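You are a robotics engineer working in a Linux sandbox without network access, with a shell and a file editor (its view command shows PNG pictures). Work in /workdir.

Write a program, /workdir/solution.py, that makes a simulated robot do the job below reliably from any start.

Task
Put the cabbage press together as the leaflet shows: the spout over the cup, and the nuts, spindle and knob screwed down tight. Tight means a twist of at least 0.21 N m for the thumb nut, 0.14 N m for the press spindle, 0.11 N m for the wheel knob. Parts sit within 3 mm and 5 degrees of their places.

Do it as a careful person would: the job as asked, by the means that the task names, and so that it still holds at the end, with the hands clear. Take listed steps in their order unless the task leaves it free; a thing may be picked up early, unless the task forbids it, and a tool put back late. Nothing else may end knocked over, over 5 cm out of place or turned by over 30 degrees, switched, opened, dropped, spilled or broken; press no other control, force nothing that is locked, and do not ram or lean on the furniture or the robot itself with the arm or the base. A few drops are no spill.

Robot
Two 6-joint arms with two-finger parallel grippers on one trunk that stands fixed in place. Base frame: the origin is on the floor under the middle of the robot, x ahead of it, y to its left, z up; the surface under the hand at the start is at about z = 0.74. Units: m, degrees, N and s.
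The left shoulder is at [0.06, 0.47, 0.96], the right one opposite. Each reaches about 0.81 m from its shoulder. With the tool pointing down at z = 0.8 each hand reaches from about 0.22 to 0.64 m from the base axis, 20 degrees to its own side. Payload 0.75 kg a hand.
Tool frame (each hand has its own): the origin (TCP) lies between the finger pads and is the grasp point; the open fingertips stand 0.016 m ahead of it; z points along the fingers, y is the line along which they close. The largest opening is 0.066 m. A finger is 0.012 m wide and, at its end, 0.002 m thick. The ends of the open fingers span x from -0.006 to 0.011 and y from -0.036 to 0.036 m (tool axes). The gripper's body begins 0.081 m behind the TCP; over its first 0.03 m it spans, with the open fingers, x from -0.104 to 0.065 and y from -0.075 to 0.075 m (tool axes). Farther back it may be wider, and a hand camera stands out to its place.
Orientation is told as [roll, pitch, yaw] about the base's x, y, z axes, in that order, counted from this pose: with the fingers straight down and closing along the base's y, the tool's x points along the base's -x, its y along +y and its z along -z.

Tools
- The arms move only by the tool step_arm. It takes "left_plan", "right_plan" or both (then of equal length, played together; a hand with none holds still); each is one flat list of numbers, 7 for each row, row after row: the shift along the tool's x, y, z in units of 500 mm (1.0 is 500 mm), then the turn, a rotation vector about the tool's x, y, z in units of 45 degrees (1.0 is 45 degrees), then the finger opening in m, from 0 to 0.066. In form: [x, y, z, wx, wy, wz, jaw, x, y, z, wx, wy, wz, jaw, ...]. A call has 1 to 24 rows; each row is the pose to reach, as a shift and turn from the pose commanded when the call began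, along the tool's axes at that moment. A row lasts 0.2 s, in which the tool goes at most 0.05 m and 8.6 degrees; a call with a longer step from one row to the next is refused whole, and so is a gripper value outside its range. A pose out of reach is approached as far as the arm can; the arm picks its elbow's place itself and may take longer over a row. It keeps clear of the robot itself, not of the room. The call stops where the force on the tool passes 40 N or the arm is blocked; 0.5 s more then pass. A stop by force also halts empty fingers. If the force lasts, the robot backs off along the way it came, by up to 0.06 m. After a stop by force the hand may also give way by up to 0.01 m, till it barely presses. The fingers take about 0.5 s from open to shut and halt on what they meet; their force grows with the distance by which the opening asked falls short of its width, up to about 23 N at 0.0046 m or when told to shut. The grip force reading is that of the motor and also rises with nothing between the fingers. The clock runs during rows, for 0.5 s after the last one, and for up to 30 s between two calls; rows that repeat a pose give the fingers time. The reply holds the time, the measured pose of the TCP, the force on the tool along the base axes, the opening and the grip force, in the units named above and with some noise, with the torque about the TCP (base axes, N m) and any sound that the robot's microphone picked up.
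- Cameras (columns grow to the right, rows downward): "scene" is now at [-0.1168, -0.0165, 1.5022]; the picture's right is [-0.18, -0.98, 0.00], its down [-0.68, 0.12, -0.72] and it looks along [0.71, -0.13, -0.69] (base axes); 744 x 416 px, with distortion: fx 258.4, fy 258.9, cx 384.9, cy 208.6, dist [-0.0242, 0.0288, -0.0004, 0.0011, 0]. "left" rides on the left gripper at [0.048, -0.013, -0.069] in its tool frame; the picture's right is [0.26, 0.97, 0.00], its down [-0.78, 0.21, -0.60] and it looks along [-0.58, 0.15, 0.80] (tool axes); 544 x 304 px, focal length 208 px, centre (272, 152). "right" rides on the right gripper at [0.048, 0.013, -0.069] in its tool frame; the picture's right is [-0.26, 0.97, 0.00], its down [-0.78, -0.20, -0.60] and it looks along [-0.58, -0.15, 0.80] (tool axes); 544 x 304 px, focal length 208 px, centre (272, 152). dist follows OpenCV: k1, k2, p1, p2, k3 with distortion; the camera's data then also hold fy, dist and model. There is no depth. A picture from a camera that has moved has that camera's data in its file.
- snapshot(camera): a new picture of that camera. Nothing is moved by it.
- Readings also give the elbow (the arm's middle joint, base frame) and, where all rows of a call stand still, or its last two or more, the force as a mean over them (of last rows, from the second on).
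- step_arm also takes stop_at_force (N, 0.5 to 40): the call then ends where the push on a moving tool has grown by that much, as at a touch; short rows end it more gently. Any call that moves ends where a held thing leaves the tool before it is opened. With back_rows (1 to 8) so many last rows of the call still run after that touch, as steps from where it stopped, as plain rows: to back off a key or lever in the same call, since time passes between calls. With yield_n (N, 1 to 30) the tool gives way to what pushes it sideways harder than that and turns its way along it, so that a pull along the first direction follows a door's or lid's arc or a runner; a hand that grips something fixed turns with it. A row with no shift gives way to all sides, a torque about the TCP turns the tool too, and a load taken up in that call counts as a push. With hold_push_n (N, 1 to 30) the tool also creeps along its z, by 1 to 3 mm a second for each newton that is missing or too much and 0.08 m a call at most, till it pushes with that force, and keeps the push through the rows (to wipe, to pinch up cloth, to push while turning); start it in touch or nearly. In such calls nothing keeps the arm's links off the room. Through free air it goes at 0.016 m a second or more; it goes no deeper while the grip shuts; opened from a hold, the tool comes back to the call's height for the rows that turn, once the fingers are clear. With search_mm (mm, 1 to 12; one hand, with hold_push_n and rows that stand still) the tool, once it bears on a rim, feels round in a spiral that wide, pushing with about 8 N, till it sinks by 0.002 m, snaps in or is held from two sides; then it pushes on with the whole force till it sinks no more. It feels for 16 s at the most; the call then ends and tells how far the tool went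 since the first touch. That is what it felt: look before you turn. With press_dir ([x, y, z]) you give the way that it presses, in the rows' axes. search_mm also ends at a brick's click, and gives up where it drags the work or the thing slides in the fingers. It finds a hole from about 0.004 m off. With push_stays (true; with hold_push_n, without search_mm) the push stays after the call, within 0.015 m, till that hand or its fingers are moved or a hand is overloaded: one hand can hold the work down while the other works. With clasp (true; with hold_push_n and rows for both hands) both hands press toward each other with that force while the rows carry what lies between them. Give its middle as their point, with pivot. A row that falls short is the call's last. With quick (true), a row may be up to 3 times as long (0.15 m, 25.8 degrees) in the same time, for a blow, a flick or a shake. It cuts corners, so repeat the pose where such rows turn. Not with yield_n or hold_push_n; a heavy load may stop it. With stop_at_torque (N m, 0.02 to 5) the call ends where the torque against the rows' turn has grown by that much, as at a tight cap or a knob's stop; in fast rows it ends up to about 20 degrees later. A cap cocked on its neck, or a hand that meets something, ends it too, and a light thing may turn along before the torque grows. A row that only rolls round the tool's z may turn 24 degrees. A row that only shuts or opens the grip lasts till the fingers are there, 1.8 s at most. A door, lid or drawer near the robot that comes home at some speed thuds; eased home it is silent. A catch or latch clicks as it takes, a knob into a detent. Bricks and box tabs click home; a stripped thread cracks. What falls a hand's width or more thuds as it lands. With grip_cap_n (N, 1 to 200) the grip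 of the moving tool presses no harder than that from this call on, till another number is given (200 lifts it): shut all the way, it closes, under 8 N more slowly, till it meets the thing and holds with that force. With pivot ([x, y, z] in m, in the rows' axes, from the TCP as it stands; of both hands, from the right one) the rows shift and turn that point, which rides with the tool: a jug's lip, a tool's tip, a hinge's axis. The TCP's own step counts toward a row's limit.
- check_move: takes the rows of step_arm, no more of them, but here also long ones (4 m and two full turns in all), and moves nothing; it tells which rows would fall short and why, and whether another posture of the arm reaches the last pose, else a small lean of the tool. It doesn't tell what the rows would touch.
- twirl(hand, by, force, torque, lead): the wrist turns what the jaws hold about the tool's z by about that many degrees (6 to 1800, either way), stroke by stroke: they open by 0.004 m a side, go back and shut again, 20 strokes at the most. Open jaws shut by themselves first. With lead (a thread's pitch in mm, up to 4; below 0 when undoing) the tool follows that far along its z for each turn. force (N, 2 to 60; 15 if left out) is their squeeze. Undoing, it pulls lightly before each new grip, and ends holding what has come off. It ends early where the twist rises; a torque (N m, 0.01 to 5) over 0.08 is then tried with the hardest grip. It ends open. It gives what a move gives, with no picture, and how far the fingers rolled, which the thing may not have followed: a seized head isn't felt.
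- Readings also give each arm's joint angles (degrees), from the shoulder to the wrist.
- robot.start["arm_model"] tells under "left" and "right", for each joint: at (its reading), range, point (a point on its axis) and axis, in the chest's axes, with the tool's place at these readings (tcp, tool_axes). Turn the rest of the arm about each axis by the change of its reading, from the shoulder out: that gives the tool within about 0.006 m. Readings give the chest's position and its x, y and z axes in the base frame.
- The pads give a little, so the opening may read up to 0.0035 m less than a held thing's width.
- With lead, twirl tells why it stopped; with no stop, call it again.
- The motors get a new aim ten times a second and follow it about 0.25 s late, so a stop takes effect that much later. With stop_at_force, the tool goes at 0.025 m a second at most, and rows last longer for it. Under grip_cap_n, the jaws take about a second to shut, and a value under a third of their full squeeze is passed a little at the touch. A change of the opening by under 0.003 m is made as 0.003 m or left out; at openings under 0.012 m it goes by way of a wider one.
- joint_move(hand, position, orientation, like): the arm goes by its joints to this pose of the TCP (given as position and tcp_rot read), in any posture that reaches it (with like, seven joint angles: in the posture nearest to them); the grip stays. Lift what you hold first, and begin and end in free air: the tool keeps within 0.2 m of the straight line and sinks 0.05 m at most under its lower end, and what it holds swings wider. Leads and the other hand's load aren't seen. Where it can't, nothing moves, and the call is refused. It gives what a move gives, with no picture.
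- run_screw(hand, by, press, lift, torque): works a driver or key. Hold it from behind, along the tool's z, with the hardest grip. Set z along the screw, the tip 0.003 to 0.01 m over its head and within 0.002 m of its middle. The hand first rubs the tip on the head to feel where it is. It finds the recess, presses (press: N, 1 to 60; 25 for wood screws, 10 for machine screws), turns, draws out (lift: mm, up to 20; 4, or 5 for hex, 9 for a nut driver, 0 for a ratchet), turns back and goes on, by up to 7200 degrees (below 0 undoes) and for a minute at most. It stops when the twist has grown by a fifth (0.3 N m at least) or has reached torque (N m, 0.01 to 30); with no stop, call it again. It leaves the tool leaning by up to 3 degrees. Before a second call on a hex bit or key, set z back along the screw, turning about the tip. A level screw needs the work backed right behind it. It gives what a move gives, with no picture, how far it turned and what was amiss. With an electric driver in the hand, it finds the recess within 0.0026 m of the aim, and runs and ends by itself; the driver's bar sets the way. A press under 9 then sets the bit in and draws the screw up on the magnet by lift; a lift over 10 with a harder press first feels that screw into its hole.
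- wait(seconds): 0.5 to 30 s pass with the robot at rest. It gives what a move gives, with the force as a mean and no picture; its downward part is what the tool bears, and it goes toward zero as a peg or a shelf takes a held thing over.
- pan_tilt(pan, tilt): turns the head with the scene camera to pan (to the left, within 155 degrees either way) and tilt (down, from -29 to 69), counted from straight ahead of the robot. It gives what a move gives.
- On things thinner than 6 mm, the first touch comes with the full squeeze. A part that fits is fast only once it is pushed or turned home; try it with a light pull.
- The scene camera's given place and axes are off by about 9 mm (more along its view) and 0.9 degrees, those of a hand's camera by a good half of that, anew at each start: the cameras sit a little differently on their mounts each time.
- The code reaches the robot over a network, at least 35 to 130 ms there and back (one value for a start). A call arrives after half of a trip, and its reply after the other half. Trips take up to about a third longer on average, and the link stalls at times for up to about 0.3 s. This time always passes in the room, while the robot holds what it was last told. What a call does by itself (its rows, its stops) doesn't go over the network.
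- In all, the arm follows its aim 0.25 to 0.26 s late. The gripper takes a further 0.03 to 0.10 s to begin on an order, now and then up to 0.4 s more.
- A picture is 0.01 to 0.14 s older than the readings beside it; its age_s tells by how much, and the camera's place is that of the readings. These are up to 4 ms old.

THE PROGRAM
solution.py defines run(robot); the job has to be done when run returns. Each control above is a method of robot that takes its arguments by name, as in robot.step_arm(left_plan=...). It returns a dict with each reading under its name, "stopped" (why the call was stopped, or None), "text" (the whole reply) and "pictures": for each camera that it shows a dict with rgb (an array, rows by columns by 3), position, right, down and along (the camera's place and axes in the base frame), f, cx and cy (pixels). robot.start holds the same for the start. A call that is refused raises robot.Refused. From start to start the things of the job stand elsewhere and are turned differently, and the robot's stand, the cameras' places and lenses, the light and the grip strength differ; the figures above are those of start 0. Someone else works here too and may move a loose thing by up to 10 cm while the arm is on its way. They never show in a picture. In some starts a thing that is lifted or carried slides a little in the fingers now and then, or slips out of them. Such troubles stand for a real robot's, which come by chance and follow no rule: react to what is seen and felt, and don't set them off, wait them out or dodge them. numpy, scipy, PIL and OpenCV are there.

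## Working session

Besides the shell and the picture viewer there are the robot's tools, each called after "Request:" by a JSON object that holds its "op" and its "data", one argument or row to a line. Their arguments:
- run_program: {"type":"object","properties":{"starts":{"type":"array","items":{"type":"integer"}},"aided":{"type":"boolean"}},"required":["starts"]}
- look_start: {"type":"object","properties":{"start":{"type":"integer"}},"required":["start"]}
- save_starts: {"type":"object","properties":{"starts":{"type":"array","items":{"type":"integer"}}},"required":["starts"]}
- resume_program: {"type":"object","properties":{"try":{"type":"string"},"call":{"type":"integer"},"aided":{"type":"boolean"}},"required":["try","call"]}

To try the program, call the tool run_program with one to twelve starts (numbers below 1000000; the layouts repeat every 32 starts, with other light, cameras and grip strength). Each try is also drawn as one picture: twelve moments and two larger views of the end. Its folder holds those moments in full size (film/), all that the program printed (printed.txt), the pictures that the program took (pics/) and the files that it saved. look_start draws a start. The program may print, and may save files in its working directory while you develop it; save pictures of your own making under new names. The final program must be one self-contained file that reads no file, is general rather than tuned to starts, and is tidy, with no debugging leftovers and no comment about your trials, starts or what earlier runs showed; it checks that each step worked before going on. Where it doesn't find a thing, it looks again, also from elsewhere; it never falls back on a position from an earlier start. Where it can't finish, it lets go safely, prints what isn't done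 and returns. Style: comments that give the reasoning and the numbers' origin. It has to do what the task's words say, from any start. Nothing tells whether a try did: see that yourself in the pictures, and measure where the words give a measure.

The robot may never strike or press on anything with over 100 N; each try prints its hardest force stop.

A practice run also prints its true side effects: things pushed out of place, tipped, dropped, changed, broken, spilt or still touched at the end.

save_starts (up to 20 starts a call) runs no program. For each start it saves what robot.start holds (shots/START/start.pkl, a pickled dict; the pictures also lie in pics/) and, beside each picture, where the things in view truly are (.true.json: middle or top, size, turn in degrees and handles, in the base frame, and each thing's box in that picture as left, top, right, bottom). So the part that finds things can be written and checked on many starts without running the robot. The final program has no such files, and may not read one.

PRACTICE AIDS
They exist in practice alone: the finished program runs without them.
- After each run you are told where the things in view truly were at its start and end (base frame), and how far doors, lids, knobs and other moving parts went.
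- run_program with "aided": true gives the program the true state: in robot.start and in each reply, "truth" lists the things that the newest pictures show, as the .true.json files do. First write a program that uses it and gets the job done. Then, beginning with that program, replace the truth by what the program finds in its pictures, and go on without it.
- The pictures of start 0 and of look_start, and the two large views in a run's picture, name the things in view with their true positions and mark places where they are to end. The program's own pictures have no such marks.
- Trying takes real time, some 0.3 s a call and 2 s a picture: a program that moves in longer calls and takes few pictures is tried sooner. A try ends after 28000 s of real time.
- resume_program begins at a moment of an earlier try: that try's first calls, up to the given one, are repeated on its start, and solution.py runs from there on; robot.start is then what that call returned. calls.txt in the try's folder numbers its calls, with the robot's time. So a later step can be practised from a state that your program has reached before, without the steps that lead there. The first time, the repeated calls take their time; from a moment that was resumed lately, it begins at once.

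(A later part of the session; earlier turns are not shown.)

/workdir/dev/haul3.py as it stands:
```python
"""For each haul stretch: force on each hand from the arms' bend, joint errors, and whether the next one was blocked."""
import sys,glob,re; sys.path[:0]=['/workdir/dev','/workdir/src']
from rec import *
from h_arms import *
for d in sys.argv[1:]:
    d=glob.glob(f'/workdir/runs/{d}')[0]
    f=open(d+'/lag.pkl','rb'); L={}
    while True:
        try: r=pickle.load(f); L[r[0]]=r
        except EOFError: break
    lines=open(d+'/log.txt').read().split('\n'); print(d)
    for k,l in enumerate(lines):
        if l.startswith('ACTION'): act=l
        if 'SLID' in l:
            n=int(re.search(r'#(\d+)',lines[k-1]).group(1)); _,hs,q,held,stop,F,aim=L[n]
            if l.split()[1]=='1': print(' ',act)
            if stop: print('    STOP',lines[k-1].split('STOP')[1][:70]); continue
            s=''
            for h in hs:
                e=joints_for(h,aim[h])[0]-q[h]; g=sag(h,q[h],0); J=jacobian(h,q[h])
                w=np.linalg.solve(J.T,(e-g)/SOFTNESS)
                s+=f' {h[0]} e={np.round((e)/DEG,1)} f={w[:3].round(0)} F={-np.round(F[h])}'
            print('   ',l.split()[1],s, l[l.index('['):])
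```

```bash
cd /workdir; export OMP_NUM_THREADS=1 OPENBLAS_NUM_THREADS=1; cd dev; python3 haul3.py 062_start233 062_start230 062_start235 062_start237 2>&1 | cut -c1-260
```

```text
/workdir/runs/062_start233
  ACTION slide base [ 0.457 -0.04   0.74 ] t 235.2
    1  l e=[-3.3 -2.   0.5 -0.5  1.   0.2] f=[-55.  23.   7.] F=[-24.   7.   5.] r e=[ 2.9 -1.5  0.2 -0.7  1.3  0.3] f=[-20.  -1.   8.] F=[-18.  -2.  -0.] [[-1.7, 0.1], [-0.2, 1.4]]
    2  l e=[-3.4 -1.9  0.4 -0.5  1.1  0.3] f=[-42.  16.   6.] F=[-21.   5.   4.] r e=[ 3.  -1.6  0.6 -0.4  0.8  0.2] f=[-34.  -6.   8.] F=[-18.  -2.  -0.] [[-1.2, -1.0], [-0.3, 0.7]]
    3  l e=[-3.5 -1.9  0.5 -0.   1.2 -0. ] f=[-38.  14.   9.] F=[-19.   5.   5.] r e=[ 3.  -1.5  0.5 -0.6  0.9  0.3] f=[-26.  -3.   8.] F=[-19.  -3.   0.] [[-1.6, -0.9], [-0.3, 1.2]]
    4  l e=[-3.6 -1.8  0.4  0.   1.1  0.1] f=[-33.  10.   7.] F=[-21.   6.   6.] r e=[ 3.  -1.4  0.4 -1.   1.2  0.4] f=[-18.  -0.  10.] F=[-18.  -2.  -0.] [[-0.7, -1.9], [-0.1, 0.7]]
    5  l e=[-3.6 -1.6  0.   0.2  1.3 -0.1] f=[-19.   2.   7.] F=[-20.   4.   6.] r e=[ 2.9 -1.3  0.4 -0.9  1.1  0.5] f=[-19.  -1.  10.] F=[-17.  -2.   0.] [[0.2, -2.0], [0.6, 0.4]]
    6  l e=[-3.6 -1.5  0.1  0.2  1.3 -0. ] f=[-19.   2.   7.] F=[-18.   2.   0.] r e=[ 2.9 -1.3  0.5 -0.6  0.8  0.1] f=[-23.  -2.   7.] F=[-17.  -1.  -0.] [[-0.3, -1.6], [0.5, 1.4]]
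  ACTION slide base [ 0.457 -0.16   0.74 ] t 489.9
    1  l e=[-4.5 -0.9 -1.8 -0.1 -1.5  0.5] f=[ 12. -36.  -2.] F=[ -2. -19.   1.] r e=[-4.3 -1.3  0.6 -0.4 -1.  -0.3] f=[-16. -25.   4.] F=[ -6. -16.  -0.] [[-6.2, -5.1], [3.6, -4.4]]
    2  l e=[-5.2 -1.  -1.6  0.4 -1.4 -0.1] f=[  2. -29.  -5.] F=[  1. -24.  -1.] r e=[-4.9 -1.2  0.5 -0.3 -1.2 -0.6] f=[-15. -26.   2.] F=[ -2. -17.  -0.] [[-8.8, -6.4], [5.0, -5.4]]
    3  l e=[-5.  -1.1 -1.6  0.2 -1.5 -0.1] f=[  4. -31.  -4.] F=[  5. -26.  -3.] r e=[-4.7 -1.2  0.5  0.3 -1.3 -0.7] f=[-18. -24.  -1.] F=[ -0. -14.  -0.] [[-2.4, -1.4], [0.9, 0.3]]
    4  l e=[-4.7 -0.9 -2.1  0.2 -1.3 -0. ] f=[ 16. -51.  -5.] F=[  8. -29.  -1.] r e=[-4.5 -1.2  0.4 -0.2 -1.2 -0.2] f=[-13. -22.   5.] F=[ -3. -14.   1.] [[2.0, -0.1], [-1.7, 1.9]]
    5  l e=[-4.3 -0.9 -2.2 -0.4 -1.3  0.6] f=[ 27. -66.  -3.] F=[  6. -29.  -1.] r e=[-4.2 -1.2  0.4  0.  -1.1 -0.5] f=[-15. -20.   1.] F=[ -3. -15.   0.] [[3.9, 1.5], [-2.4, 3.8]]
  ACTION slide base [ 0.588 -0.049  0.74 ] t 1367.4
    1  l e=[ 7.4 -1.5 -1.4 -0.3 -1.3  0.6] f=[26.  3. -2.] F=[19.  3.  2.] r e=[ 1.7 -1.5 -2.1  1.1 -0.1 -0.4] f=[19. 15.  1.] F=[14. 10.  2.] [[14.0, 11.8], [-1.6, 1.6]]
    STOP  stopped in row 3 (left hand): the arm was blocked; the commanded pose
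  ACTION slide base [ 0.588 -0.049  0.74 ] t 1421.8
    1  l e=[ 7.4 -1.6 -1.5  0.3 -1.5 -0.6] f=[36. -8.  3.] F=[14.  4. -1.] r e=[ 1.6 -1.4 -2.1  1.   0.3 -1.2] f=[20. 12. -4.] F=[ 8. 10.  4.] [[13.2, 12.0], [-1.6, 2.6]]
    STOP  stopped in row 3 (left hand): the arm was blocked; the commanded pose
  ACTION slide base [ 0.588 -0.049  0.74 ] t 1471.9
    1  l e=[ 7.3 -1.7 -1.2 -0.5 -1.4  0.2] f=[19.  9. -0.] F=[17.  4. -1.] r e=[ 1.8 -1.3 -2.2  1.7  0.4 -0.2] f=[25. 15. -3.] F=[18. 11.  3.] [[12.3, 12.0], [-1.3, 4.0]]
    STOP  stopped in row 3 (left hand): the arm was blocked; the commanded pose
  ACTION slide base [ 0.588 -0.049  0.74 ] t 1521.7
    1  l e=[ 7.1 -1.4 -1.7 -0.3 -1.5 -0.6] f=[ 39. -10.  -1.] F=[27. -4. -4.] r e=[ 2.2 -1.4 -2.   1.9  0.1 -0.6] f=[20. 15. -4.] F=[16. 12.  2.] [[12.9, 12.1], [-2.5, 6.0]]
    STOP  stopped in row 4 (left hand): the arm was blocked; the commanded pose
  ACTION slide base [ 0.589 -0.049  0.74 ] t 1571.6
    1  l e=[ 7.4 -1.5 -1.6 -0.8 -1.5 -0.2] f=[33. -4. -3.] F=[28. -4. -3.] r e=[ 2.3 -1.5 -1.9  1.9 -0.1 -0.3] f=[19. 15. -2.] F=[15. 12.  3.] [[14.2, 13.1], [-3.1, 5.1]]
    STOP  stopped in row 3 (left hand): the arm was blocked; the commanded pose
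  ACTION slide base [ 0.589 -0.05   0.74 ] t 1620.9
    1  l e=[ 7.4 -1.4 -1.7 -0.7 -1.5 -0. ] f=[35. -4. -4.] F=[24. -0. -1.] r e=[ 2.7 -1.4 -2.2  1.5 -0.3  0.2] f=[32. 21. -0.] F=[20. 14.  2.] [[14.9, 12.8], [-2.2, 5.9]]
    STOP  stopped in row 3 (left hand): the arm was blocked; the commanded pose
  ACTION slide base [ 0.589 -0.05   0.74 ] t 1671.2
    1  l e=[ 7.5 -1.5 -1.5 -1.2 -1.8  0.4] f=[23.  6. -5.] F=[26. -0. -1.] r e=[ 2.8 -1.5 -2.1  1.7  0.2 -0.1] f=[29. 19. -1.] F=[15. 14.  3.] [[15.6, 14.1], [-4.5, 5.7]]
    2  l e=[10.5 -1.  -2.2 -2.  -3.6  0.4] f=[ 49.  -6. -15.] F=[ 28. -15. -10.] r e=[ 4.7 -0.4 -4.1  2.4 -0.9  0.4] f=[ 90.  48. -10.] F=[ 29.  19. -10.] [[37.8, 33.7], [-2.3, 21.1]]
    STOP  stopped in row 4 (left hand): the force on the tool passed its limit 
  ACTION slide base [ 0.59 -0.05  0.74] t 1724.4
    STOP  stopped in row 13 (left hand): the arm was blocked; the commanded pos
/workdir/runs/062_start230
  ACTION slide base [0.452 0.03  0.74 ] t 155.5
    1  l e=[-3.3 -1.7  0.6  0.2  1.2  0.3] f=[-38.   5.   8.] F=[-19.   1.   5.] r e=[ 2.5 -1.7 -0.   0.2  1.5 -0.1] f=[-25. -11.   5.] F=[-26. -10.   1.] [[-0.4, -0.9], [1.5, -0.3]]
    2  l e=[-3.4 -1.6  0.4  0.3  1.1 -0.3] f=[-28.   1.   9.] F=[-17.  -0.   4.] r e=[ 2.5 -1.7  0.2 -0.   1.1  0.4] f=[-28. -11.   7.] F=[-23.  -9.  -1.] [[0.1, -1.5], [1.4, -0.3]]
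    3  l e=[-3.4 -1.6  0.6  0.2  1.2  0.1] f=[-31.   3.   7.] F=[-20.   0.  -1.] r e=[ 2.4 -1.6  0.2  0.2  1.  -0.1] f=[-27. -11.   5.] F=[-20.  -9.  -1.] [[-0.7, -1.3], [1.5, 0.2]]
    4  l e=[-3.5 -1.5  0.6  0.2  1.3  0.3] f=[-30.   3.   6.] F=[-18.   1.   0.] r e=[ 2.4 -1.6  0.3 -0.3  1.1  0. ] f=[-25. -10.   7.] F=[-19.  -8.   0.] [[-1.5, -1.6], [0.1, 0.1]]
    5  l e=[-3.8 -1.5  0.6  0.7  1.  -0. ] f=[-27.   1.  10.] F=[-18.  -1.  -0.] r e=[ 2.4 -1.6  0.4 -0.6  1.3  0.5] f=[-21.  -7.  10.] F=[-16.  -6.  -1.] [[-1.5, -2.0], [-0.6, 0.1]]
    6  l e=[-3.8 -1.4  0.6  0.4  1.3  0.3] f=[-27.   2.   7.] F=[-16.  -2.  -0.] r e=[ 2.4 -1.7  0.9  0.2  0.9 -0.4] f=[-37. -19.   5.] F=[-16.  -7.  -1.] [[-1.5, -1.8], [-0.7, 0.7]]
  ACTION slide base [ 0.452 -0.01   0.74 ] t 377.7
    1  l e=[-4.4 -0.7 -1.7  0.2 -1.4  0.2] f=[  7. -29.  -3.] F=[  3. -20.  -2.] r e=[-4.3 -1.4  0.6 -0.1  1.2  0. ] f=[ -6. -31.   4.] F=[ -1. -17.  -0.] [[-4.9, -4.9], [4.3, -5.0]]
    2  l e=[-5.1 -0.8 -1.4  0.5 -1.4 -0.1] f=[ -0. -25.  -5.] F=[  1. -21.  -2.] r e=[-5.  -1.2  0.6 -0.4  1.2  0.5] f=[ -4. -32.  -1.] F=[  1. -18.   0.] [[-7.8, -6.2], [6.2, -6.5]]
    3  l e=[-4.9 -0.9 -1.4  0.4 -1.3 -0.1] f=[ -1. -23.  -4.] F=[  0. -18.  -2.] r e=[-4.8 -1.1  0.4 -0.3  1.   0.4] f=[ -1. -28.  -1.] F=[  1. -16.   0.] [[-5.7, 3.7], [5.9, 3.6]]
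  ACTION slide base [ 0.452 -0.09   0.74 ] t 868.6
    1  l e=[-4.2 -1.7 -2.   0.7 -0.9  1.4] f=[ 11. -32.  10.] F=[  4. -21.   1.] r e=[-3.4 -2.2  0.2 -0.7 -0.4  0.4] f=[-13. -22.  15.] F=[ -7. -16.   6.] [[-3.7, -1.8], [2.1, -1.6]]
    2  l e=[-4.5 -1.8 -2.   0.4 -0.9  1.4] f=[ 10. -32.  11.] F=[  5. -22.  -0.] r e=[-3.7 -2.1  0.2 -0.4 -0.7  0. ] f=[-15. -23.  13.] F=[ -7. -15.   6.] [[-4.4, -2.6], [3.4, -2.6]]
    3  l e=[-5.2 -1.8 -2.   0.9 -0.6  0.5] f=[  4. -33.   5.] F=[  5. -24.  -1.] r e=[-4.4 -1.9 -0.1 -0.6 -0.7 -0.1] f=[ -7. -22.  12.] F=[ -4. -16.   6.] [[-6.8, -5.0], [5.3, -4.8]]
    4  l e=[-4.8 -2.  -2.   0.5 -1.3  0.7] f=[  6. -31.   7.] F=[  5. -27.   1.] r e=[-4.  -1.8 -0.1 -0.4 -1.   0.2] f=[ -7. -19.  11.] F=[ -1. -12.   4.] [[-1.5, -2.1], [1.2, 0.4]]
  ACTION slide base [0.586 0.052 0.74 ] t 1359.0
    1  l e=[ 6.8 -2.4 -0.8 -0.  -1.2 -0.3] f=[ 8. 18. 12.] F=[ 7. 12.  3.] r e=[ 1.8 -1.6 -2.6  0.3  0.2 -0.4] f=[31. 21.  4.] F=[14. 12.  6.] [[9.5, 10.9], [-4.7, 5.2]]
    STOP  stopped in row 5 (left hand): the arm was blocked; the commanded pose
  ACTION slide base [0.586 0.051 0.74 ] t 1413.4
    1  l e=[ 6.5 -1.8 -1.  -0.2 -1.5  0.1] f=[14. 12.  4.] F=[13.  8. -3.] r e=[ 0.9 -1.6 -2.   1.7  0.6 -0.3] f=[19. 13. -2.] F=[14. 13.  2.] [[7.7, 9.1], [0.3, -1.8]]
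    2  l e=[ 6.9 -1.5 -1.3 -0.8 -1.4  0.2] f=[19. 10. -1.] F=[22.  4. -3.] r e=[ 1.3 -1.7 -2.   1.2  0.4 -0. ] f=[23. 16.  1.] F=[14. 12.  3.] [[6.4, 9.4], [-2.4, -1.4]]
    STOP  stopped in row 4 (left hand): the arm was blocked; the commanded pose
  ACTION slide base [0.587 0.051 0.74 ] t 1462.2
    1  l e=[ 6.4 -1.6 -1.1 -0.6 -1.5  0.6] f=[11. 14. -2.] F=[16.  6.  1.] r e=[ 1.3 -1.6 -2.3  1.6  0.3  0. ] f=[31. 21. -3.] F=[14. 11.  2.] [[7.5, 9.0], [0.7, -1.3]]
    2  l e=[ 6.8 -1.3 -1.8 -0.  -1.2 -0. ] f=[37.  2. -0.] F=[19.  7.  1.] r e=[ 1.5 -1.7 -2.4  0.6  0.6  0.5] f=[43. 26.  0.] F=[18. 14.  2.] [[5.9, 9.0], [-2.8, -2.0]]
    3  l e=[ 7.3 -1.3 -1.8 -0.5 -1.3  0.2] f=[34.  5. -3.] F=[22.  5.  1.] r e=[ 1.9 -1.6 -2.5  0.7  0.7  0.4] f=[51. 31. -2.] F=[17. 13.  2.] [[5.6, 11.5], [-4.8, 0.5]]
    STOP  stopped in row 4 (left hand): the arm was blocked; the commanded pose
  ACTION slide base [0.588 0.05  0.74 ] t 1513.9
    1  l e=[ 6.6 -1.4 -1.4 -0.9 -1.4  0.8] f=[16. 12. -5.] F=[19.  7.  2.] r e=[ 2.2 -1.8 -1.8  2.  -0.1 -0.6] f=[21. 18. -4.] F=[18. 17.  2.] [[7.5, 10.4], [-1.8, 1.0]]
    2  l e=[ 7.2 -1.3 -1.7 -0.3 -1.6  0. ] f=[33.  7. -1.] F=[22.  6. -1.] r e=[ 2.9 -1.7 -2.2  1.3  0.1  0. ] f=[50. 36. -3.] F=[19. 16. -0.] [[7.4, 13.3], [-6.4, 3.8]]
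    STOP  stopped in row 2 (left hand): the arm was blocked; the commanded pose
/workdir/runs/062_start235
  ACTION slide base [ 0.405 -0.04   0.74 ] t 489.0
    1  l e=[-5.1 -1.6 -0.   0.5  1.8 -0.5] f=[-15. -10.  13.] F=[-18.  -6.   6.] r e=[-0.9 -1.7  0.6 -0.2  1.  -0.3] f=[-44. -37.   5.] F=[-19. -18.   0.] [[-2.8, -2.7], [2.4, -2.3]]
    2  l e=[-5.2 -1.6 -0.   0.3  1.5 -0.5] f=[-17. -10.  12.] F=[-15.  -8.   5.] r e=[-1.  -1.7  0.8 -0.1  0.6 -0.5] f=[-45. -37.   4.] F=[-19. -17.  -0.] [[-1.2, -1.8], [1.7, -1.4]]
    3  l e=[-5.5 -1.7  0.2 -0.8  1.4  0.3] f=[-32.  -3.   3.] F=[-15.  -7.   5.] r e=[-1.3 -1.6  0.7 -0.4  0.8 -0.2] f=[-31. -28.   5.] F=[-18. -16.  -0.] [[-2.7, -3.2], [2.2, -2.3]]
    4  l e=[-5.8 -1.6 -0.1 -0.1  1.5 -0.2] f=[-19. -10.   8.] F=[-14.  -9.   3.] r e=[-1.5 -1.6  0.9 -0.1  0.8 -0.6] f=[-35. -32.   3.] F=[-14. -16.   1.] [[-2.6, -3.8], [1.6, -2.3]]
    5  l e=[-5.6 -1.6 -0.1 -0.3  1.4 -0.1] f=[-21.  -8.   7.] F=[-16.  -5.   4.] r e=[-1.3 -1.4  0.6 -0.5  0.4 -0.3] f=[-22. -21.   4.] F=[-15. -15.   1.] [[0.0, 0.0], [0.7, 1.7]]
    6  l e=[-5.3 -1.3 -0.4 -0.9  1.5  0.3] f=[-18.  -8.  -1.] F=[ -9. -10.   2.] r e=[-1.2 -1.3  0.7  0.1  0.4 -0.7] f=[-25. -22.   0.] F=[-12. -12.  -0.] [[2.6, 0.8], [-0.1, 2.0]]
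    7  l e=[-5.2 -1.  -0.9 -0.5  1.4 -0.5] f=[ -2. -21.   2.] F=[ -5. -12.  -0.] r e=[-1.2 -1.2  0.6 -0.8  0.5  0. ] f=[-16. -17.   5.] F=[-11. -12.   0.] [[3.1, -0.1], [-0.5, 1.1]]
    8  l e=[-4.9 -0.7 -1.3 -0.6  1.5 -0.2] f=[  6. -26.  -2.] F=[  1. -17.  -0.] r e=[-0.9 -1.3  1.1 -0.3  0.4 -0.4] f=[-29. -22.   4.] F=[-13. -13.   0.] [[3.6, 0.8], [-2.9, 1.6]]
    9  l e=[-4.6 -0.7 -1.2 -0.9  1.4  0. ] f=[  2. -22.  -5.] F=[ -0. -16.  -1.] r e=[-0.6 -1.1  0.7 -0.7  0.3  0.1] f=[-17. -14.   5.] F=[-13. -12.   0.] [[2.1, 2.5], [-1.6, 3.3]]
  ACTION slide base [0.539 0.108 0.74 ] t 862.9
    1  l e=[ 6.2 -1.  -0.4 -0.2 -1.7  0.3] f=[ 9. 19. -3.] F=[13. 11. -0.] r e=[-0.3 -0.9 -2.1  0.9 -0.4 -0.1] f=[28. 18. -5.] F=[16. 12. -3.] [[9.7, 9.5], [3.6, -2.9]]
    2  l e=[ 6.4 -0.6 -0.9  0.5 -1.5 -0.4] f=[27.  5.  1.] F=[18.  5. -9.] r e=[-0.2 -0.6 -2.3  0.9 -0.1 -0.4] f=[35. 22. -8.] F=[20. 17. -5.] [[4.3, 8.5], [-0.6, -3.7]]
    3  l e=[ 6.5 -0.5 -1.  -0.  -1.4 -0.1] f=[26.  8. -6.] F=[20.  6. -5.] r e=[ 0.1 -0.7 -2.1  0.5 -0.1 -0.2] f=[34. 23. -6.] F=[18. 15. -4.] [[2.0, 7.9], [-4.0, -3.7]]
    4  l e=[ 6.3 -0.5 -0.8 -0.6 -1.6  0. ] f=[17. 12. -9.] F=[18.  8. -5.] r e=[ 0.3 -0.8 -1.6  0.6 -0.2 -0.4] f=[24. 17. -5.] F=[14. 11. -2.] [[-1.2, 6.2], [-4.8, -5.2]]
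    STOP  stopped in row 4 (right hand): the force on the tool passed its limit
  ACTION slide base [0.54  0.108 0.74 ] t 915.7
    1  l e=[ 6.1 -0.7 -1.1  0.2 -1.8 -0.5] f=[25.  7. -3.] F=[18.  6. -6.] r e=[ 0.8 -1.1 -2.   0.9 -0.8  0.3] f=[33. 28. -5.] F=[20. 18. -4.] [[7.9, 10.5], [1.7, -0.4]]
    2  l e=[ 6.5 -0.5 -1.2 -0.1 -1.3 -0.4] f=[29.  9. -5.] F=[18.  7. -6.] r e=[ 1.1 -0.9 -2.4  0.2 -0.2  0.7] f=[56. 43. -5.] F=[21. 18. -4.] [[3.6, 9.6], [-3.2, -1.3]]
    3  l e=[ 6.6 -0.7 -1.  -0.3 -1.9 -0.2] f=[21. 12. -6.] F=[20.  8. -7.] r e=[ 1.4 -0.8 -2.2  0.6 -0.3  0.2] f=[58. 46. -8.] F=[19. 19. -3.] [[2.2, 9.2], [-5.4, -1.3]]
    4  l e=[ 7.  -0.6 -1.4 -0.  -1.5 -0.2] f=[32. 11. -6.] F=[ 19.   8. -11.] r e=[ 1.7 -0.9 -1.9  0.8 -0.6  0. ] f=[57. 47. -8.] F=[22. 22. -5.] [[2.1, 10.0], [-5.9, -0.7]]
    5  l e=[ 7.1 -1.1 -0.5  0.3 -1.3 -0.3] f=[ 9. 21.  2.] F=[ 6. 16. -1.] r e=[ 2.  -1.2 -1.2  1.  -1.  -0.2] f=[17. 21. -5.] F=[22. 22. -4.] [[0.1, 6.6], [-7.4, -3.9]]
/workdir/runs/062_start237
  ACTION slide base [0.349 0.07  0.74 ] t 422.3
    1  l e=[-3.5 -1.3  0.5  0.8  1.3 -0.5] f=[-19.  -4.  10.] F=[-18.   1.   1.] r e=[ 3.4 -1.3  0.5 -0.2  1.3  0.2] f=[-29. -14.   6.] F=[-21. -10.  -0.] [[-1.6, 0.5], [0.6, 0.8]]
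    2  l e=[-3.6 -1.2  0.4  0.5  1.4 -0.1] f=[-19.  -4.   8.] F=[-20.  -1.  -1.] r e=[ 3.3 -1.2  0.4 -0.1  1.4 -0. ] f=[-24. -11.   4.] F=[-20.  -9.   0.] [[-0.8, -0.8], [1.1, 0.2]]
    3  l e=[-3.8 -1.3  0.6  0.7  1.3 -0.4] f=[-23.  -3.  11.] F=[-17.  -2.   0.] r e=[ 3.4 -1.4  1.  -0.1  1.1 -0.3] f=[-37. -22.   6.] F=[-20.  -9.  -0.] [[-2.2, -1.0], [-1.3, 0.3]]
    4  l e=[-4.  -1.3  0.7  0.8  1.3 -0.5] f=[-23.  -3.  13.] F=[-19.  -1.  -0.] r e=[ 3.4 -1.3  0.7 -0.7  1.2  0.2] f=[-26. -13.   8.] F=[-16.  -6.   1.] [[-2.3, -1.3], [-0.4, 0.5]]
    5  l e=[-3.8 -1.1  0.5  0.2  1.4  0.2] f=[-23.  -3.   5.] F=[-17.  -3.   1.] r e=[ 3.4 -1.3  0.8 -0.6  1.   0.2] f=[-26. -12.   8.] F=[-18.  -8.  -1.] [[1.2, -0.7], [0.4, 1.0]]
    6  l e=[-4.  -1.2  0.7  0.4  1.4 -0. ] f=[-26.  -2.   9.] F=[-20.  -1.   2.] r e=[ 3.6 -1.4  1.  -0.7  0.9  0.1] f=[-30. -16.  10.] F=[-16.  -7.   0.] [[-2.1, -1.0], [-2.2, 0.9]]
  ACTION slide base [0.469 0.11  0.74 ] t 1597.2
    1  l e=[ 3.6 -1.  -1.8 -0.9 -1.  -0.2] f=[27. -1. -1.] F=[19.  1.  1.] r e=[-2.5 -1.5 -2.6  0.6 -1.   1.4] f=[40. 32.  5.] F=[19.  8.  1.] [[2.6, 1.8], [-1.2, 1.2]]
    2  l e=[ 4.  -0.8 -2.1 -1.3 -1.1  0.5] f=[29. -0. -8.] F=[16. -0.  4.] r e=[-2.4 -1.5 -2.7  0.9 -1.4  0.8] f=[39. 31.  1.] F=[17. 10.  0.] [[5.0, 3.1], [-0.3, 1.1]]
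    3  l e=[ 4.2 -0.9 -2.1 -1.2 -1.4  0.5] f=[30.  0. -7.] F=[21. -1. -0.] r e=[-2.2 -1.6 -2.7  0.4 -1.1  0.9] f=[44. 35.  2.] F=[20. 11. -1.] [[3.5, 4.0], [-3.2, 0.7]]
    4  l e=[ 4.9 -0.9 -2.4 -0.7 -1.6  0.2] f=[39.  0. -4.] F=[26.  2. -6.] r e=[-2.3 -1.4 -2.8  0.3 -1.1  0.7] f=[52. 41. -0.] F=[18. 11.  4.] [[5.8, 7.9], [-1.0, -1.3]]
    5  l e=[ 5.1 -1.  -2.4 -0.8 -1.8  0.3] f=[39.  1. -4.] F=[22.  2. -2.] r e=[-2.1 -1.4 -2.8  0.1 -1.1  1. ] f=[60. 48.  0.] F=[20. 10.  2.] [[3.7, 8.8], [-3.7, -1.3]]
  ACTION slide base [0.489 0.13  0.74 ] t 1659.0
    1  l e=[ 5.3 -0.8 -1.7 -0.5 -1.4 -0.1] f=[30.  7. -4.] F=[17.  8. -2.] r e=[ 0.3 -1.4 -3.   1.2 -0.8  0.7] f=[59. 54. -6.] F=[20. 19. -0.] [[8.1, 8.7], [2.7, -0.7]]
    STOP  stopped in row 4 (right hand): the force on the tool passed its limit
  ACTION slide base [0.489 0.15  0.74 ] t 1712.4
    1  l e=[ 4.7 -1.8 -0.  -0.2 -1.1  0.6] f=[-15.  22.   5.] F=[-0. 15.  7.] r e=[ 3.7 -1.5 -2.8 -0.5 -1.7 -0.4] f=[33. 67. -0.] F=[11. 30.  0.] [[4.8, 7.3], [-5.4, 6.9]]
    2  l e=[ 5.7 -1.6 -0.3 -0.3 -1.4  0.4] f=[-7. 23.  4.] F=[ 0. 16.  4.] r e=[ 4.7 -1.5 -3.  -0.3 -1.5 -0.2] f=[39. 84. -0.] F=[ 9. 31. -1.] [[7.4, 10.4], [-11.3, 9.4]]
    3  l e=[ 5.8 -1.8 -0.1  0.4 -1.   0.1] f=[-8. 25. 10.] F=[-5. 17.  8.] r e=[ 5.1 -1.8 -2.3 -0.7 -1.2  0.5] f=[21. 61.  0.] F=[ 6. 28.  0.] [[6.5, -0.7], [-14.1, -1.7]]
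    4  l e=[ 5.2 -1.9  0.2  0.6 -0.9 -0.2] f=[-14.  25.  14.] F=[-8. 18.  8.] r e=[ 5.1 -2.9 -0.5 -0.3 -1.3  0.6] f=[-38. -36.   7.] F=[-16. -11.   2.] [[7.4, -2.8], [-12.8, -3.9]]
    5  l e=[ 4.4 -2.   0.4  0.3 -1.3 -0. ] f=[-21.  22.  12.] F=[-12.  18.  13.] r e=[ 5.1 -3.3 -0.   0.1 -0.4  0.5] f=[-51. -55.  13.] F=[-24. -21.   6.] [[8.0, -3.5], [-11.1, -3.9]]
  ACTION slide base [0.491 0.115 0.74 ] t 1851.2
    1  l e=[-3.7 -1.1 -1.2 -1.   1.   0.2] f=[  7. -17.  -1.] F=[  7. -13.   3.] r e=[-3.7 -2.5  0.5 -1.   1.1  0.3] f=[-28. -61.   8.] F=[-10. -27.   9.] [[-1.7, 1.6], [0.9, -1.2]]
    2  l e=[-3.5 -1.1 -1.4 -0.4  0.9  0.2] f=[ 14. -18.   0.] F=[  7. -11.   5.] r e=[-3.6 -2.5  0.8 -1.2  0.9  0.5] f=[-32. -66.   7.] F=[ -8. -26.   8.] [[0.5, 3.1], [-1.0, -0.2]]
```

```bash
cd /workdir; sed -n 3470,3640p runs/062_start238/log.txt | cut -c1-220
```

```text
        fit plunger: out of sight
        fit beam: ok  q=0.66 n=137 sur=1 step=[ 0.  -0.1  0.1  0.1  0.1  0.2]
        fit sleeve right: out of sight
        fit sleeve left: out of sight
        fit cup: out of sight
        fit pan: out of sight
        fit basket: ok  q=0.79 n=80 sur=3 step=[ 0.3  0.2 -0.4 -0.2 -0.   0. ]
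        fit spindle: NO  q=0.33 n=26 sur=0 step=[-0.2  0.1 -0.   0.   0.   0. ]
   AT spindle [ 1.8 -3.9 21.7] lean [ 0.9 -0.4]
        TRUTH press spindle [0.399, 0.04, 0.952] yaw 158.0 tilt 1 [0.911, 0.993] 
   settle right [-1.8  3.9 -9.7] 1.1 [ 0.  -0.1 -0.5  0.1  0.1] [1.  1.3 1.2 0.7 1. ]
      #794 t=1858.9  R n=1 p=[396.1  42.1 951.5] F=[-3.7, -13.4, -0.7] w=26.4/31.2   
   settle right [-0.7 -0.6  1.3] 0.3 [ 0.1 -0.3 -0.2 -0.   0.1] [1.  1.2 1.  0.9 1. ]
      #795 picture right
        fit base: out of sight
        fit nut right: ok  q=0.53 n=97 sur=1 step=[-0.   0.   0.2 -0.3  0.  -0.1]
        fit nut left: out of sight
        fit plunger: out of sight
        fit beam: NO  q=0.24 n=38 sur=3 step=[ 0.2 -0.   0.4 -0.2 -0.   0.1]
        PAINTED
        fit beam: ok  q=0.41 n=38 sur=3 step=[ 0.2 -0.   0.4 -0.3  0.   0.1]
        fit sleeve right: out of sight
        fit sleeve left: out of sight
        fit cup: out of sight
        fit pan: out of sight
        fit basket: out of sight
        fit spindle: ok  q=0.90 n=182 sur=1 step=[-0.  -0.2 -0.  -0.   0.1 -0.2]
      #796 picture left
        fit base: ok  q=0.73 n=36 sur=0 step=[-0.1 -0.1 -0.   0.   0.1 -0.1]
        fit nut right: out of sight
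        fit nut left: ok  q=0.82 n=80 sur=1 step=[ 0.1  0.1  0.2  0.   0.1 -0. ]
        fit plunger: out of sight
        fit beam: ok  q=0.62 n=119 sur=3 step=[ 0.3 -0.2  0.1  0.2  0.1  0. ]
        fit sleeve right: out of sight
        fit sleeve left: out of sight
        fit cup: out of sight
        fit pan: out of sight
        fit basket: ok  q=0.78 n=79 sur=5 step=[ 0.5  0.1 -0.1 -0.1  0.2  0.1]
        fit spindle: NO  q=0.24 n=34 sur=0 step=[-0.  0. -0.  0.  0.  0.]
        fit spindle: ok  q=1.17 n=31 sur=2 step=[-3.3 -0.  -0.8 -0.  -0.7  0. ]
   AT spindle [-2.7  0.5  9.5] lean [-0.4 -0.1]
        TRUTH press spindle [0.397, 0.045, 0.941] yaw 159.0 tilt 0 [0.9, 0.982] 
   settle right [ 2.7 -0.5 -4.5] 0.6 [ 0.1 -0.3 -0.2 -0.   0.1] [1.  1.2 1.  0.9 1. ]
      #797 t=1862.0  R n=1 p=[398.6  42.3 947. ] F=[-2.6, -9.0, 0.3] w=26.4/30.8   
   settle right [ 0.3 -0.8 -0.3] 0.3 [ 0.  -0.2 -0.2 -0.   0.2] [1.  1.2 1.  0.9 0.9]
      #798 t=1863.2  R n=3 p=[399.3  42.  940.2] F=[-3.3, -8.7, 2.0] w=26.4/30.5   
   DOWN spindle [ 0.6 -0.2 -1.6] wanted 0.0
      #799 picture right
        fit base: out of sight
        fit nut right: ok  q=0.59 n=91 sur=1 step=[-0.2 -0.1  0.   0.   0.1 -0.1]
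        fit nut left: NO  q=0.17 n=24 sur=0 step=[-0.1  0.  -0.2 -0.  -0.   0. ]
        PAINTED
        fit nut left: ok  q=0.56 n=24 sur=0 step=[-0.2  0.1  0.1  0.1 -0.1  0.1]
        fit plunger: out of sight
        fit beam: NO  q=0.31 n=54 sur=2 step=[ 0.  -0.1  0.  -0.3  0.1  0.2]
        PAINTED
        fit beam: ok  q=0.42 n=56 sur=2 step=[ 0.  -0.1  0.  -0.3  0.1  0.2]
        fit sleeve right: out of sight
        fit sleeve left: out of sight
        fit cup: out of sight
        fit pan: out of sight
        fit basket: out of sight
        fit spindle: ok  q=0.83 n=176 sur=4 step=[ 0.4 -0.1 -0.3 -0.3  1.4  0.8]
      #800 picture left
        fit base: ok  q=0.72 n=35 sur=0 step=[-0.1 -0.1 -0.   0.1  0.1 -0. ]
        fit nut right: out of sight
        fit nut left: ok  q=0.84 n=80 sur=1 step=[ 0.1 -0.   0.2  0.1  0.   0. ]
        fit plunger: out of sight
        fit beam: ok  q=0.65 n=98 sur=3 step=[ 0.2 -0.2  0.1  0.2  0.1  0. ]
        fit sleeve right: out of sight
        fit sleeve left: out of sight
        fit cup: out of sight
        fit pan: out of sight
        fit basket: ok  q=0.79 n=76 sur=3 step=[ 0.3  0.1 -0.1 -0.1  0.2  0.1]
        fit spindle: ok  q=0.89 n=29 sur=0 step=[-0.2  0.  -0.1 -0.  -0.2 -0.2]
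   AT spindle [ 0.7 -0.2 -2. ] lean [0.8 0.7]
        TRUTH press spindle [0.401, 0.044, 0.93] yaw 159.0 tilt 0 [0.889, 0.971] 
      #801 t=1866.6  R n=1 p=[399.4  41.8 939.7] F=[-1.8, -6.0, -2.3] w=26.4/31.1   
      #802 t=1867.7  R n=1 p=[399.4  41.7 940.4] F=[-1.7, -5.9, -2.4] w=41.6/0.0   
      #803 t=1869.1  R n=4 p=[376.   41.9 975.2] F=[4.4, 15.7, -2.8] w=41.6/0.1   
      #804 picture right
        fit base: out of sight
        fit nut right: ok  q=0.68 n=71 sur=1 step=[-0.2  0.2 -0.3 -0.  -0.1  0. ]
        fit nut left: out of sight
        fit plunger: out of sight
        fit beam: out of sight
        fit sleeve right: out of sight
        fit sleeve left: out of sight
        fit cup: out of sight
        fit pan: out of sight
        fit basket: out of sight
        fit spindle: NO  q=0.16 n=116 sur=1 step=[-0.   1.  -0.4 -0.9 -0.4 -0.1]
      #805 picture left
        fit base: ok  q=0.74 n=35 sur=1 step=[-0.1 -0.1  0.   0.1  0.1  0. ]
        fit nut right: out of sight
        fit nut left: ok  q=0.83 n=80 sur=2 step=[ 0.2 -0.   0.2  0.1  0.1  0. ]
        fit plunger: out of sight
        fit beam: ok  q=0.64 n=128 sur=5 step=[ 0.3 -0.3  0.1  0.2  0.2  0.1]
        fit sleeve right: out of sight
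        fit sleeve left: out of sight
        fit cup: out of sight
        fit pan: out of sight
        fit basket: ok  q=0.81 n=74 sur=2 step=[ 0.3  0.  -0.  -0.1  0.2  0.1]
        fit spindle: NO  q=0.14 n=66 sur=3 step=[ 0.9  0.7 -0.5 -1.4  1.3 -0.2]
travel right [ 0.29 -0.4   1.06] spare 2.0 rows 17
      #806 t=1874.9  R n=17 p=[ 289.7 -400.  1062.9] F=[5.6, 3.2, 3.8] w=41.6/0.1   
travel left [0.409 0.087 1.038] spare 20.0 rows 8
      #807 t=1878.4  L n=14 p=[ 408.1   85.9 1034.8] F=[-9.2, 9.5, -5.7] w=46.0/0.0   
      #808 picture left
        fit base: ok  q=0.90 n=33 sur=0 step=[-0.5 -0.2  0.1 -0.   0.1 -0. ]
        fit nut right: ok  q=0.92 n=38 sur=1 step=[-0.2  0.2 -0.3 -0.   0.   0. ]
        fit nut left: out of sight
        fit plunger: out of sight
        fit beam: ok  q=0.85 n=36 sur=0 step=[ 0.1  0.   0.1  0.  -0.  -0.1]
        fit sleeve right: out of sight
        fit sleeve left: out of sight
        fit cup: out of sight
        fit pan: out of sight
        fit basket: ok  q=0.86 n=77 sur=0 step=[ 0.1 -0.2 -0.   0.1 -0.  -0. ]
        fit spindle: NO  q=0.18 n=76 sur=1 step=[-0.1  0.4 -0.4 -1.  -0.3  0.1]
        fit spindle: ok  q=0.44 n=78 sur=8 step=[-2.4 13.  -0.3 -1.6 -0.6 -0.6]
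   SEATED? spindle [-1.7 12.4 -2.7] 2.3 0.0
travel right [ 0.382 -0.021  1.024] spare 11.0 rows 13
      #809 t=1882.1  R n=12 p=[ 380.2  -20.4 1024.1] F=[-5.8, -8.1, -1.8] w=41.6/0.1   
      #810 picture right
        fit base: ok  q=0.77 n=88 sur=2 step=[ 0.4 -1.5 -0.3 -0.2 -0.   0. ]
        fit nut right: out of sight
        fit nut left: ok  q=0.87 n=45 sur=0 step=[-0.  -0.1 -0.1  0.  -0.   0. ]
        fit plunger: out of sight
        fit beam: ok  q=0.59 n=115 sur=0 step=[ 0.   0.  -0.1 -0.   0.1 -0.1]
        fit sleeve right: out of sight
        fit sleeve left: out of sight
        fit cup: ok  q=0.62 n=46 sur=0 step=[ 0.1  0.   0.   0.   0.  -0. ]
        fit pan: ok  q=0.82 n=79 sur=1 step=[-0.1 -0.1  0.   0.1 -0.1 -0.1]
        fit basket: ok  q=0.70 n=88 sur=0 step=[ 0.  0.  0. -0. -0. -0.]
        fit spindle: NO  q=0.02 n=78 sur=0 step=[ 0.1  0.   0.1 -0.1 -0.1  0.1]
        TRUTH press spindle [0.401, 0.043, 0.901] yaw 159.0 tilt 0 [0.86, 0.942] 
   SEATED? spindle [-1.7 12.4 -2.7] 2.3 0.0
TROUBLE the spindle does not sit right
        TRUTH juice cup [0.322, 0.044, 0.767] yaw -72.0 tilt 0 [0.754, 0.78] 
        TRUTH juice pan [0.391, 0.043, 0.795] yaw -90.0 tilt 0 [0.78, 0.81] 
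        TRUTH slatted press basket [0.402, 0.042, 0.821] yaw -38.0 tilt 0 [0.79, 0.852] 
        TRUTH press plunger [0.404, 0.042, 0.827] yaw 0.0 tilt 0 [0.795, 0.86] 
        TRUTH column sleeve [0.401, 0.128, 0.814] yaw -123.0 tilt 0 [0.754, 0.875] 
        TRUTH column sleeve [0.4, -0.042, 0.814] yaw -71.0 tilt 0 [0.754, 0.875] 
        TRUTH cross beam [0.401, 0.042, 0.883] yaw 90.0 tilt 180 [0.875, 0.891] 
        TRUTH hand wheel [0.386, -0.245, 0.747] yaw -101.0 tilt 0 [0.74, 0.754] 
        TRUTH thumb nut [0.4, -0.042, 0.898] yaw -97.0 tilt 0 [0.891, 0.906] 
        TRUTH thumb nut [0.401, 0.128, 0.898] yaw 125.0 tilt 0 [0.891, 0.906] 
        TRUTH press spindle [0.401, 0.043, 0.901] yaw 159.0 tilt 0 [0.86, 0.942] 
        TRUTH wheel knob [0.483, 0.418, 0.751] yaw -54.0 tilt 0 [0.74, 0.763] 
        TRUTH press base [0.375, 0.043, 0.823] yaw -90.0 tilt 0 [0.74, 0.907] 
        TRUTH peg board [0.576, -0.169, 0.758] yaw -90.0 tilt 0 [0.74, 0.776] 
        TRUTH press leaflet [0.748, 0.161, 0.873] yaw -90.0 tilt 0 [0.74, 1.005] 
==== ['spindle'] None after call 810 t=1882.1 cpu=704
      #811 t=1883.8  L n=1 p=[ 409.3   84.8 1036. ] F=[1.3, -1.9, 1.0] w=46.0/0.1   
      #812 t=1884.7  R n=1 p=[ 380.3  -19.1 1024.8] F=[0.5, 1.7, -0.6] w=41.6/0.1   
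travel left [0.29 0.4  1.06] spare 10.6 rows 15
      #813 t=1889.9  L n=23 p=[ 291.3  400.  1062.9] F=[5.8, -1.8, 3.2] w=46.0/0.1   
      #814 t=1891.0  L n=1 p=[ 290.5  400.9 1062.4] F=[3.6, -1.4, 3.6] w=66.0/0.1   
travel right [ 0.29 -0.4   1.06] spare 20.0 rows 13
      #815 t=1894.2  R n=12 p=[ 291.2 -402.8 1060.1] F=[6.7, 3.3, 2.5] w=41.6/0.1   
      #816 t=1895.2  R n=1 p=[ 289.8 -403.5 1060.1] F=[5.7, 2.9, 3.9] w=66.0/0.0   
      #817 picture scene
        fit base: NO  q=0.29 n=75 sur=2 step=[-0.2 -0.6 -0.9  0.  -0.2  0.2]
        fit base: ok  q=0.72 n=144 sur=5 step=[-10.7  -1.2   0.5  -0.1   0.1   1.6]
        fit board: ok  q=0.80 n=78 sur=1 step=[-0.3  0.5 -0.2 -0.1  0.1  0.2]
        fit spindle: NO  q=0.11 n=37 sur=0 step=[ 0.1 -0.5 -0.3 -0.  -0.  -0.3]
        fit wheel: ok  q=0.73 n=114 sur=2 step=[-0.6 -0.5  0.6 -0.  -0.   0.1]
        fit knob: NO  q=0.16 n=18 sur=0 step=[ 0.3  0.   0.2  0.   0.  -0. ]
LEADS [] {'spindle', 'knob'} []
```

```bash
cd /workdir; grep -n "TRUTH cross beam\|^ACTION\|^TROUBLE" runs/062_start238/log.txt | awk '!seen[substr($0,index($0,":"))]++' | cut -c1-170 | head -70; grep -h "TRUTH cross beam" runs/06[12]_start*/log.txt | awk '{print $9,$10}' | sort | uniq -c | sort -rn | head; cat src/d_shapes.py
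```

```text
1512:TROUBLE not found: the spindle
1519:        TRUTH cross beam [0.512, -0.173, 0.748] yaw -89.0 tilt 0 [0.74, 0.756] 
1902:ACTION relay spindle ('right', np.float64(3.8), array([ 0.414, -0.133,  0.749]), 'tilt', 3) t 946.3
1941:ACTION put cup ('left', np.float64(0.2), array([0.419, 0.058, 0.754]), 'tilt', 0) t 996.4
2002:ACTION put pan ('left', np.float64(0.2), array([0.496, 0.058, 0.78 ]), 'tilt', 0) t 1048.2
2075:ACTION put basket ('left', np.float64(-0.0), array([0.496, 0.058, 0.79 ]), 'tilt', 0) t 1097.3
2143:ACTION put plunger ('left', np.float64(0.5), array([0.497, 0.058, 0.795]), 'tilt', 20) t 1137.7
2228:ACTION slide base [0.401 0.04  0.74 ] t 1174.7
2278:ACTION put sleeve right ('right', np.float64(0.3), array([ 0.402, -0.044,  0.754]), 'tilt', 20) t 1207.9
2411:ACTION put sleeve left ('right', np.float64(2.9), array([0.404, 0.126, 0.754]), 'tilt', 50) t 1255.1
2568:ACTION put beam ('right', np.float64(1.2), array([0.403, 0.041, 0.875]), 'tilt', 20) t 1335.2
2593:TROUBLE the right arm was stopped: stopped in row 7 (right hand): the held thing left the tool; the commanded pose is now the measured one
2600:        TRUTH cross beam [0.514, -0.172, 0.791] yaw -89.0 tilt 0 [0.782, 0.799] 
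2755:ACTION put beam ('right', np.float64(0.6), array([0.403, 0.041, 0.875]), 'tilt', 20) t 1431.3
2803:        TRUTH cross beam [0.402, 0.043, 0.943] yaw 90.0 tilt 180 [0.935, 0.951] 
2830:        TRUTH cross beam [0.401, 0.045, 0.927] yaw 90.0 tilt 180 [0.918, 0.935] 
2855:        TRUTH cross beam [0.401, 0.043, 0.908] yaw 89.0 tilt 179 [0.898, 0.918] 
2878:        TRUTH cross beam [0.401, 0.043, 0.885] yaw 89.0 tilt 178 [0.874, 0.895] 
2901:        TRUTH cross beam [0.401, 0.042, 0.883] yaw 89.0 tilt 180 [0.875, 0.891] 
2904:ACTION put nut left ('left', np.float64(0.6), array([0.404, 0.126, 0.898]), 'tilt', 10) t 1493.0
3152:ACTION put nut right ('right', np.float64(0.2), array([ 0.402, -0.044,  0.898]), 'tilt', 10) t 1643.0
3422:ACTION put spindle ('right', np.float64(3.1), array([0.403, 0.041, 0.891]), 'tilt', 70) t 1814.6
3608:TROUBLE the spindle does not sit right
3615:        TRUTH cross beam [0.401, 0.042, 0.883] yaw 90.0 tilt 180 [0.875, 0.891] 
3984:TROUBLE the grip on the spindle is 36 mm wide
4151:ACTION put spindle ('left', np.float64(0.6), array([0.402, 0.04 , 0.891]), 'tilt', 10) t 2101.4
4170:TROUBLE the grip on the spindle is 33 mm wide
4315:ACTION put spindle ('left', np.float64(0.2), array([0.402, 0.04 , 0.891]), 'tilt', 10) t 2182.4
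4804:TROUBLE the grip on the spindle is 0 mm wide
5249:ACTION put spindle ('left', np.float64(0.4), array([0.403, 0.04 , 0.891]), 'tilt', 10) t 2488.4
5799:ACTION put spindle ('left', np.float64(0.1), array([0.403, 0.04 , 0.891]), 'tilt', 10) t 2693.3
     83 tilt 0
     39 tilt 1
     14 tilt 180
      9 tilt 2
      3 tilt 3
      2 tilt 5
      1 tilt 179
      1 tilt 178
from b_chain import *
from c_pictures import *

# ----------------------------------------------------------------------------
# Shapes, in mm, as measured in close-up pictures. A part's origin is the middle of its
# foot, with z up as it sits in the press.
# ----------------------------------------------------------------------------

ROD_Y, RING_X = 85, -78                  # from the pedestal's axis, with x away from the robot
ALONG_X = about(1, np.pi / 2)
SHAPES = dict(
    base=[Block('green', (-111.5, 59.3), (-104.4, 104.4), (3, 12.4)),
          Round('green', 45.3, 12.4, 45.6, top=40),
          Round('steel', 27.3, 12.4, 17.9, 'ti', bore=24.1, at=(RING_X, 0)),
          *[Round('steel', 3.6, 12.4, 152, 's', at=(0, y)) for y in (-ROD_Y, ROD_Y)],
          *[Round('steel', 3.3, 152, 167, 'ts', at=(0, y)) for y in (-ROD_Y, ROD_Y)]],
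    cup=[Round('white', 22.5, 0.5, 26, 'tisu', bore=20.1, top=23.7), Round('white', 20.1, 0, 3, '')],
    pan=[Round('steel', 60, 3, 30, 'tis', bore=57.4), Round('steel', 57.4, 0, 8, ''),
         Round('steel', 42.4, 8, 13.3, 't'), Round('steel', 5.1, 60, 80, 'tis', bore=3.4, at=(0, 0, 12.7), axes=ALONG_X)],
    basket=[Round('wood', 48.3, 1, 62, 'tijs', bore=43.6)],
    plunger=[Round('wood', 42.1, 1, 8.7), Round('steel', 10.3, 8.7, 65, 'ts')],
    sleeve=[Round('steel', 9.9, 0, 121, 'tbis', bore=4.6)],
    beam=[Block('green', (-103, 103), (-15.9, 15.9), (0.5, 16)),
          *[Round('hole', r, 15.9, 16.05, 't', at=(x, 0)) for x, r in ((-ROD_Y, 3.9), (0, 6.3), (ROD_Y, 3.9))]],
    nut=[Round('brass', 14.6, 4.9, 15, 'tbsi', bore=4.5), Round('brass', 9, 0, 4.9, 'ujs', bore=4.5)],
    spindle=[Round('steel', 6.6, 0.5, 40, 'bs'), Round('brass', 13.6, 40, 55), Round('steel', 3.4, 55, 81.5, 'ts')],
    wheel=[Round('red', 45.8, 2.6, 10.1, 'tbijs', bore=37.8), Round('red', 11.9, 0, 14, 'ti', bore=4.2),
           *[Round('red', 3.2, 12, 38, 's', at=(0, 0, 6.5), axes=about(2, a * DEG) @ ALONG_X) for a in (0, 120, 240)]],
    knob=[Round('black', 12.6, 0.5, 17.9), Round('black', 12.6, 17.9, 23, 'ts', top=7.9)],
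    board=[Block('wood', (-84.7, 84.7), (-29.6, 29.6), (0, 11.3)), Round('wood', 14, 11.3, 36, 'ti', bore=7.1, at=(55, 0))],
    leaflet=[Block('paper', (0, 1), (-210, 210), (0, 305), axes=about(1, 30 * DEG))])


COLLAR = (SHAPES['spindle'][1].z0 + SHAPES['spindle'][1].z1) / 2         # the height of the spindle's brass part
MOUTH = carry(SHAPES['pan'][3].frame, SHAPES['pan'][3].z1 * EZ)          # the middle of the spout's end, in m
DETAIL = dict(board=1, pan=3, wheel=2, beam=1)       # from this solid on, a shape tells what its outline cannot: socket, spout, spokes, holes
BY_WALL = ('pan', 'basket', 'wheel')       # too wide for the fingers, so held by the wall or rim
ON_SIDE = dict(spindle=83, sleeve=90, nut=90, knob=90, cup=87)           # the lean in degrees at which these can lie
SQUAT = dict(nut=(0, 180), knob=(0,), cup=(0, 180))                      # and those at which these can stand, as far as pictures tell


def kind_of(name):
    return name.split()[0]


def finger(side):
    """One finger of the shut gripper: its tapered end, whose edges show well, and its root."""
    def level(x0, x1, inner, outer, z):
        return (x0, x1, *sorted((side * inner, side * outer)), z)
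    return [Wedge('finger', level(-15.4, 16.6, 3.8, 19.9, -25), level(-1.35, 8.95, 0, 0.1, 15.5)),
            Wedge('finger', level(-27, 35, 6, 25, -58), level(-16, 19, 3.8, 21, -25), edges=False),
            Wedge('finger', level(-22, 28, 6, 26, -81), level(-27, 35, 6, 25, -58), edges=False)]


FINGERS = {side: finger(side) for side in (1, -1)}
RAIL = Block('black', (-25, 25), (-75, 75), (-102, -81), '')
MOTOR = Block('black', (-28, 28), (-32, 32), (-165, -102), '')
CAMERA = Block('black', (25, 65), (-28, 28), (-98, -66), '')
BRACKET = Block('black', (-104, -25), (-24, 24), (-150, -81), '')
WRIST, LOWER_ARM, UPPER = Round('black', 38, -30, 60, ''), Round('black', 38, -300, 0, ''), Round('black', 45, 0, 300, '')
PLATFORM = Block('black', (-300, 175), (-700, 700), (740, 835), '')      # what the arms stand on, from the table's height up


def finger_balls():
    """Balls that fill the +y finger, with its pad; a row is x, y, z and radius."""
    zs = (-75, -58, -40, -25, -14, -5, 2, 7, 11, 14.5)
    low, high = np.interp(zs, (-58, -25, 0, 16), (-27, -16, -7, -6)), np.interp(zs, (-58, -25, 16), (35, 19, 9.5))
    inner, outer = np.interp(zs, (-58, -25, -5), (6, 3.8, 0)), np.interp(zs, (-58, -25, 16), (26, 20.5, 2))
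    return np.array([(x, (a + b) / 2, z, (b - a) / 2) for z, x0, x1, a, b in zip(zs, low, high, inner, outer)
                     for x in np.linspace(x0 + (b - a) / 2, x1 - (b - a) / 2, 4)]) * MM


def block_balls(block, radius):
    grid = [np.linspace(a + 0.7 * radius, b - 0.7 * radius, max(round((b - a) / (1.5 * radius)), 1))
            for a, b in zip(block.low, block.high)]
    return np.array([(x, y, z, radius) for x in grid[0] for y in grid[1] for z in grid[2]])


def skin_balls(kind, pitch=11 * MM):
    """Balls that cover a part's surface."""
    grid = np.stack(np.meshgrid(*[np.arange(-20, 26) * pitch] * 3), -1).reshape(-1, 3)
    off = np.min([solid.distance(carry(inverse(solid.frame), grid)) for solid in SHAPES[kind]], 0)
    near = np.abs(off) < 0.5 * pitch
    return np.c_[grid[near], np.maximum(1 * MM - off[near], 0)]


FINGER_BALLS = finger_balls()
BODY_BALLS = np.vstack([block_balls(RAIL, 17 * MM), block_balls(MOTOR, 24 * MM),
                        block_balls(CAMERA, 16 * MM), block_balls(BRACKET, 19 * MM)])
SKIN = {kind: skin_balls(kind) for kind in SHAPES}
# The middle and radius of a ball round each part.
MIDDLE = {kind: (balls[:, :3].min(0) + balls[:, :3].max(0)) / 2 for kind, balls in SKIN.items()}
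BOUND = {kind: np.linalg.norm(balls[:, :3] - MIDDLE[kind], axis=1).max() + 8 * MM for kind, balls in SKIN.items()}


def middle_of(name, T):
    return carry(T, MIDDLE[kind_of(name)])


def lying(kind, lean, yaw=0):
    """The pose of a round part that rests on the table at that lean and yaw, in degrees, with its middle over the origin."""
    axes = about(2, yaw * DEG) @ about(1, lean * DEG)
    lowest = min(z * axes[2, 2] - r * abs(axes[2, 0]) for s in SHAPES[kind] for z, r in ((s.z0, s.r0), (s.z1, s.r1)))
    return pose((TABLE - lowest) * EZ - axes @ MIDDLE[kind] * [1, 1, 0], axes)


def end_for_end(T, height):
    """A part's pose turned over about the point of its axis at that height."""
    return T @ pose(2 * height * EZ, about(0, np.pi))
```

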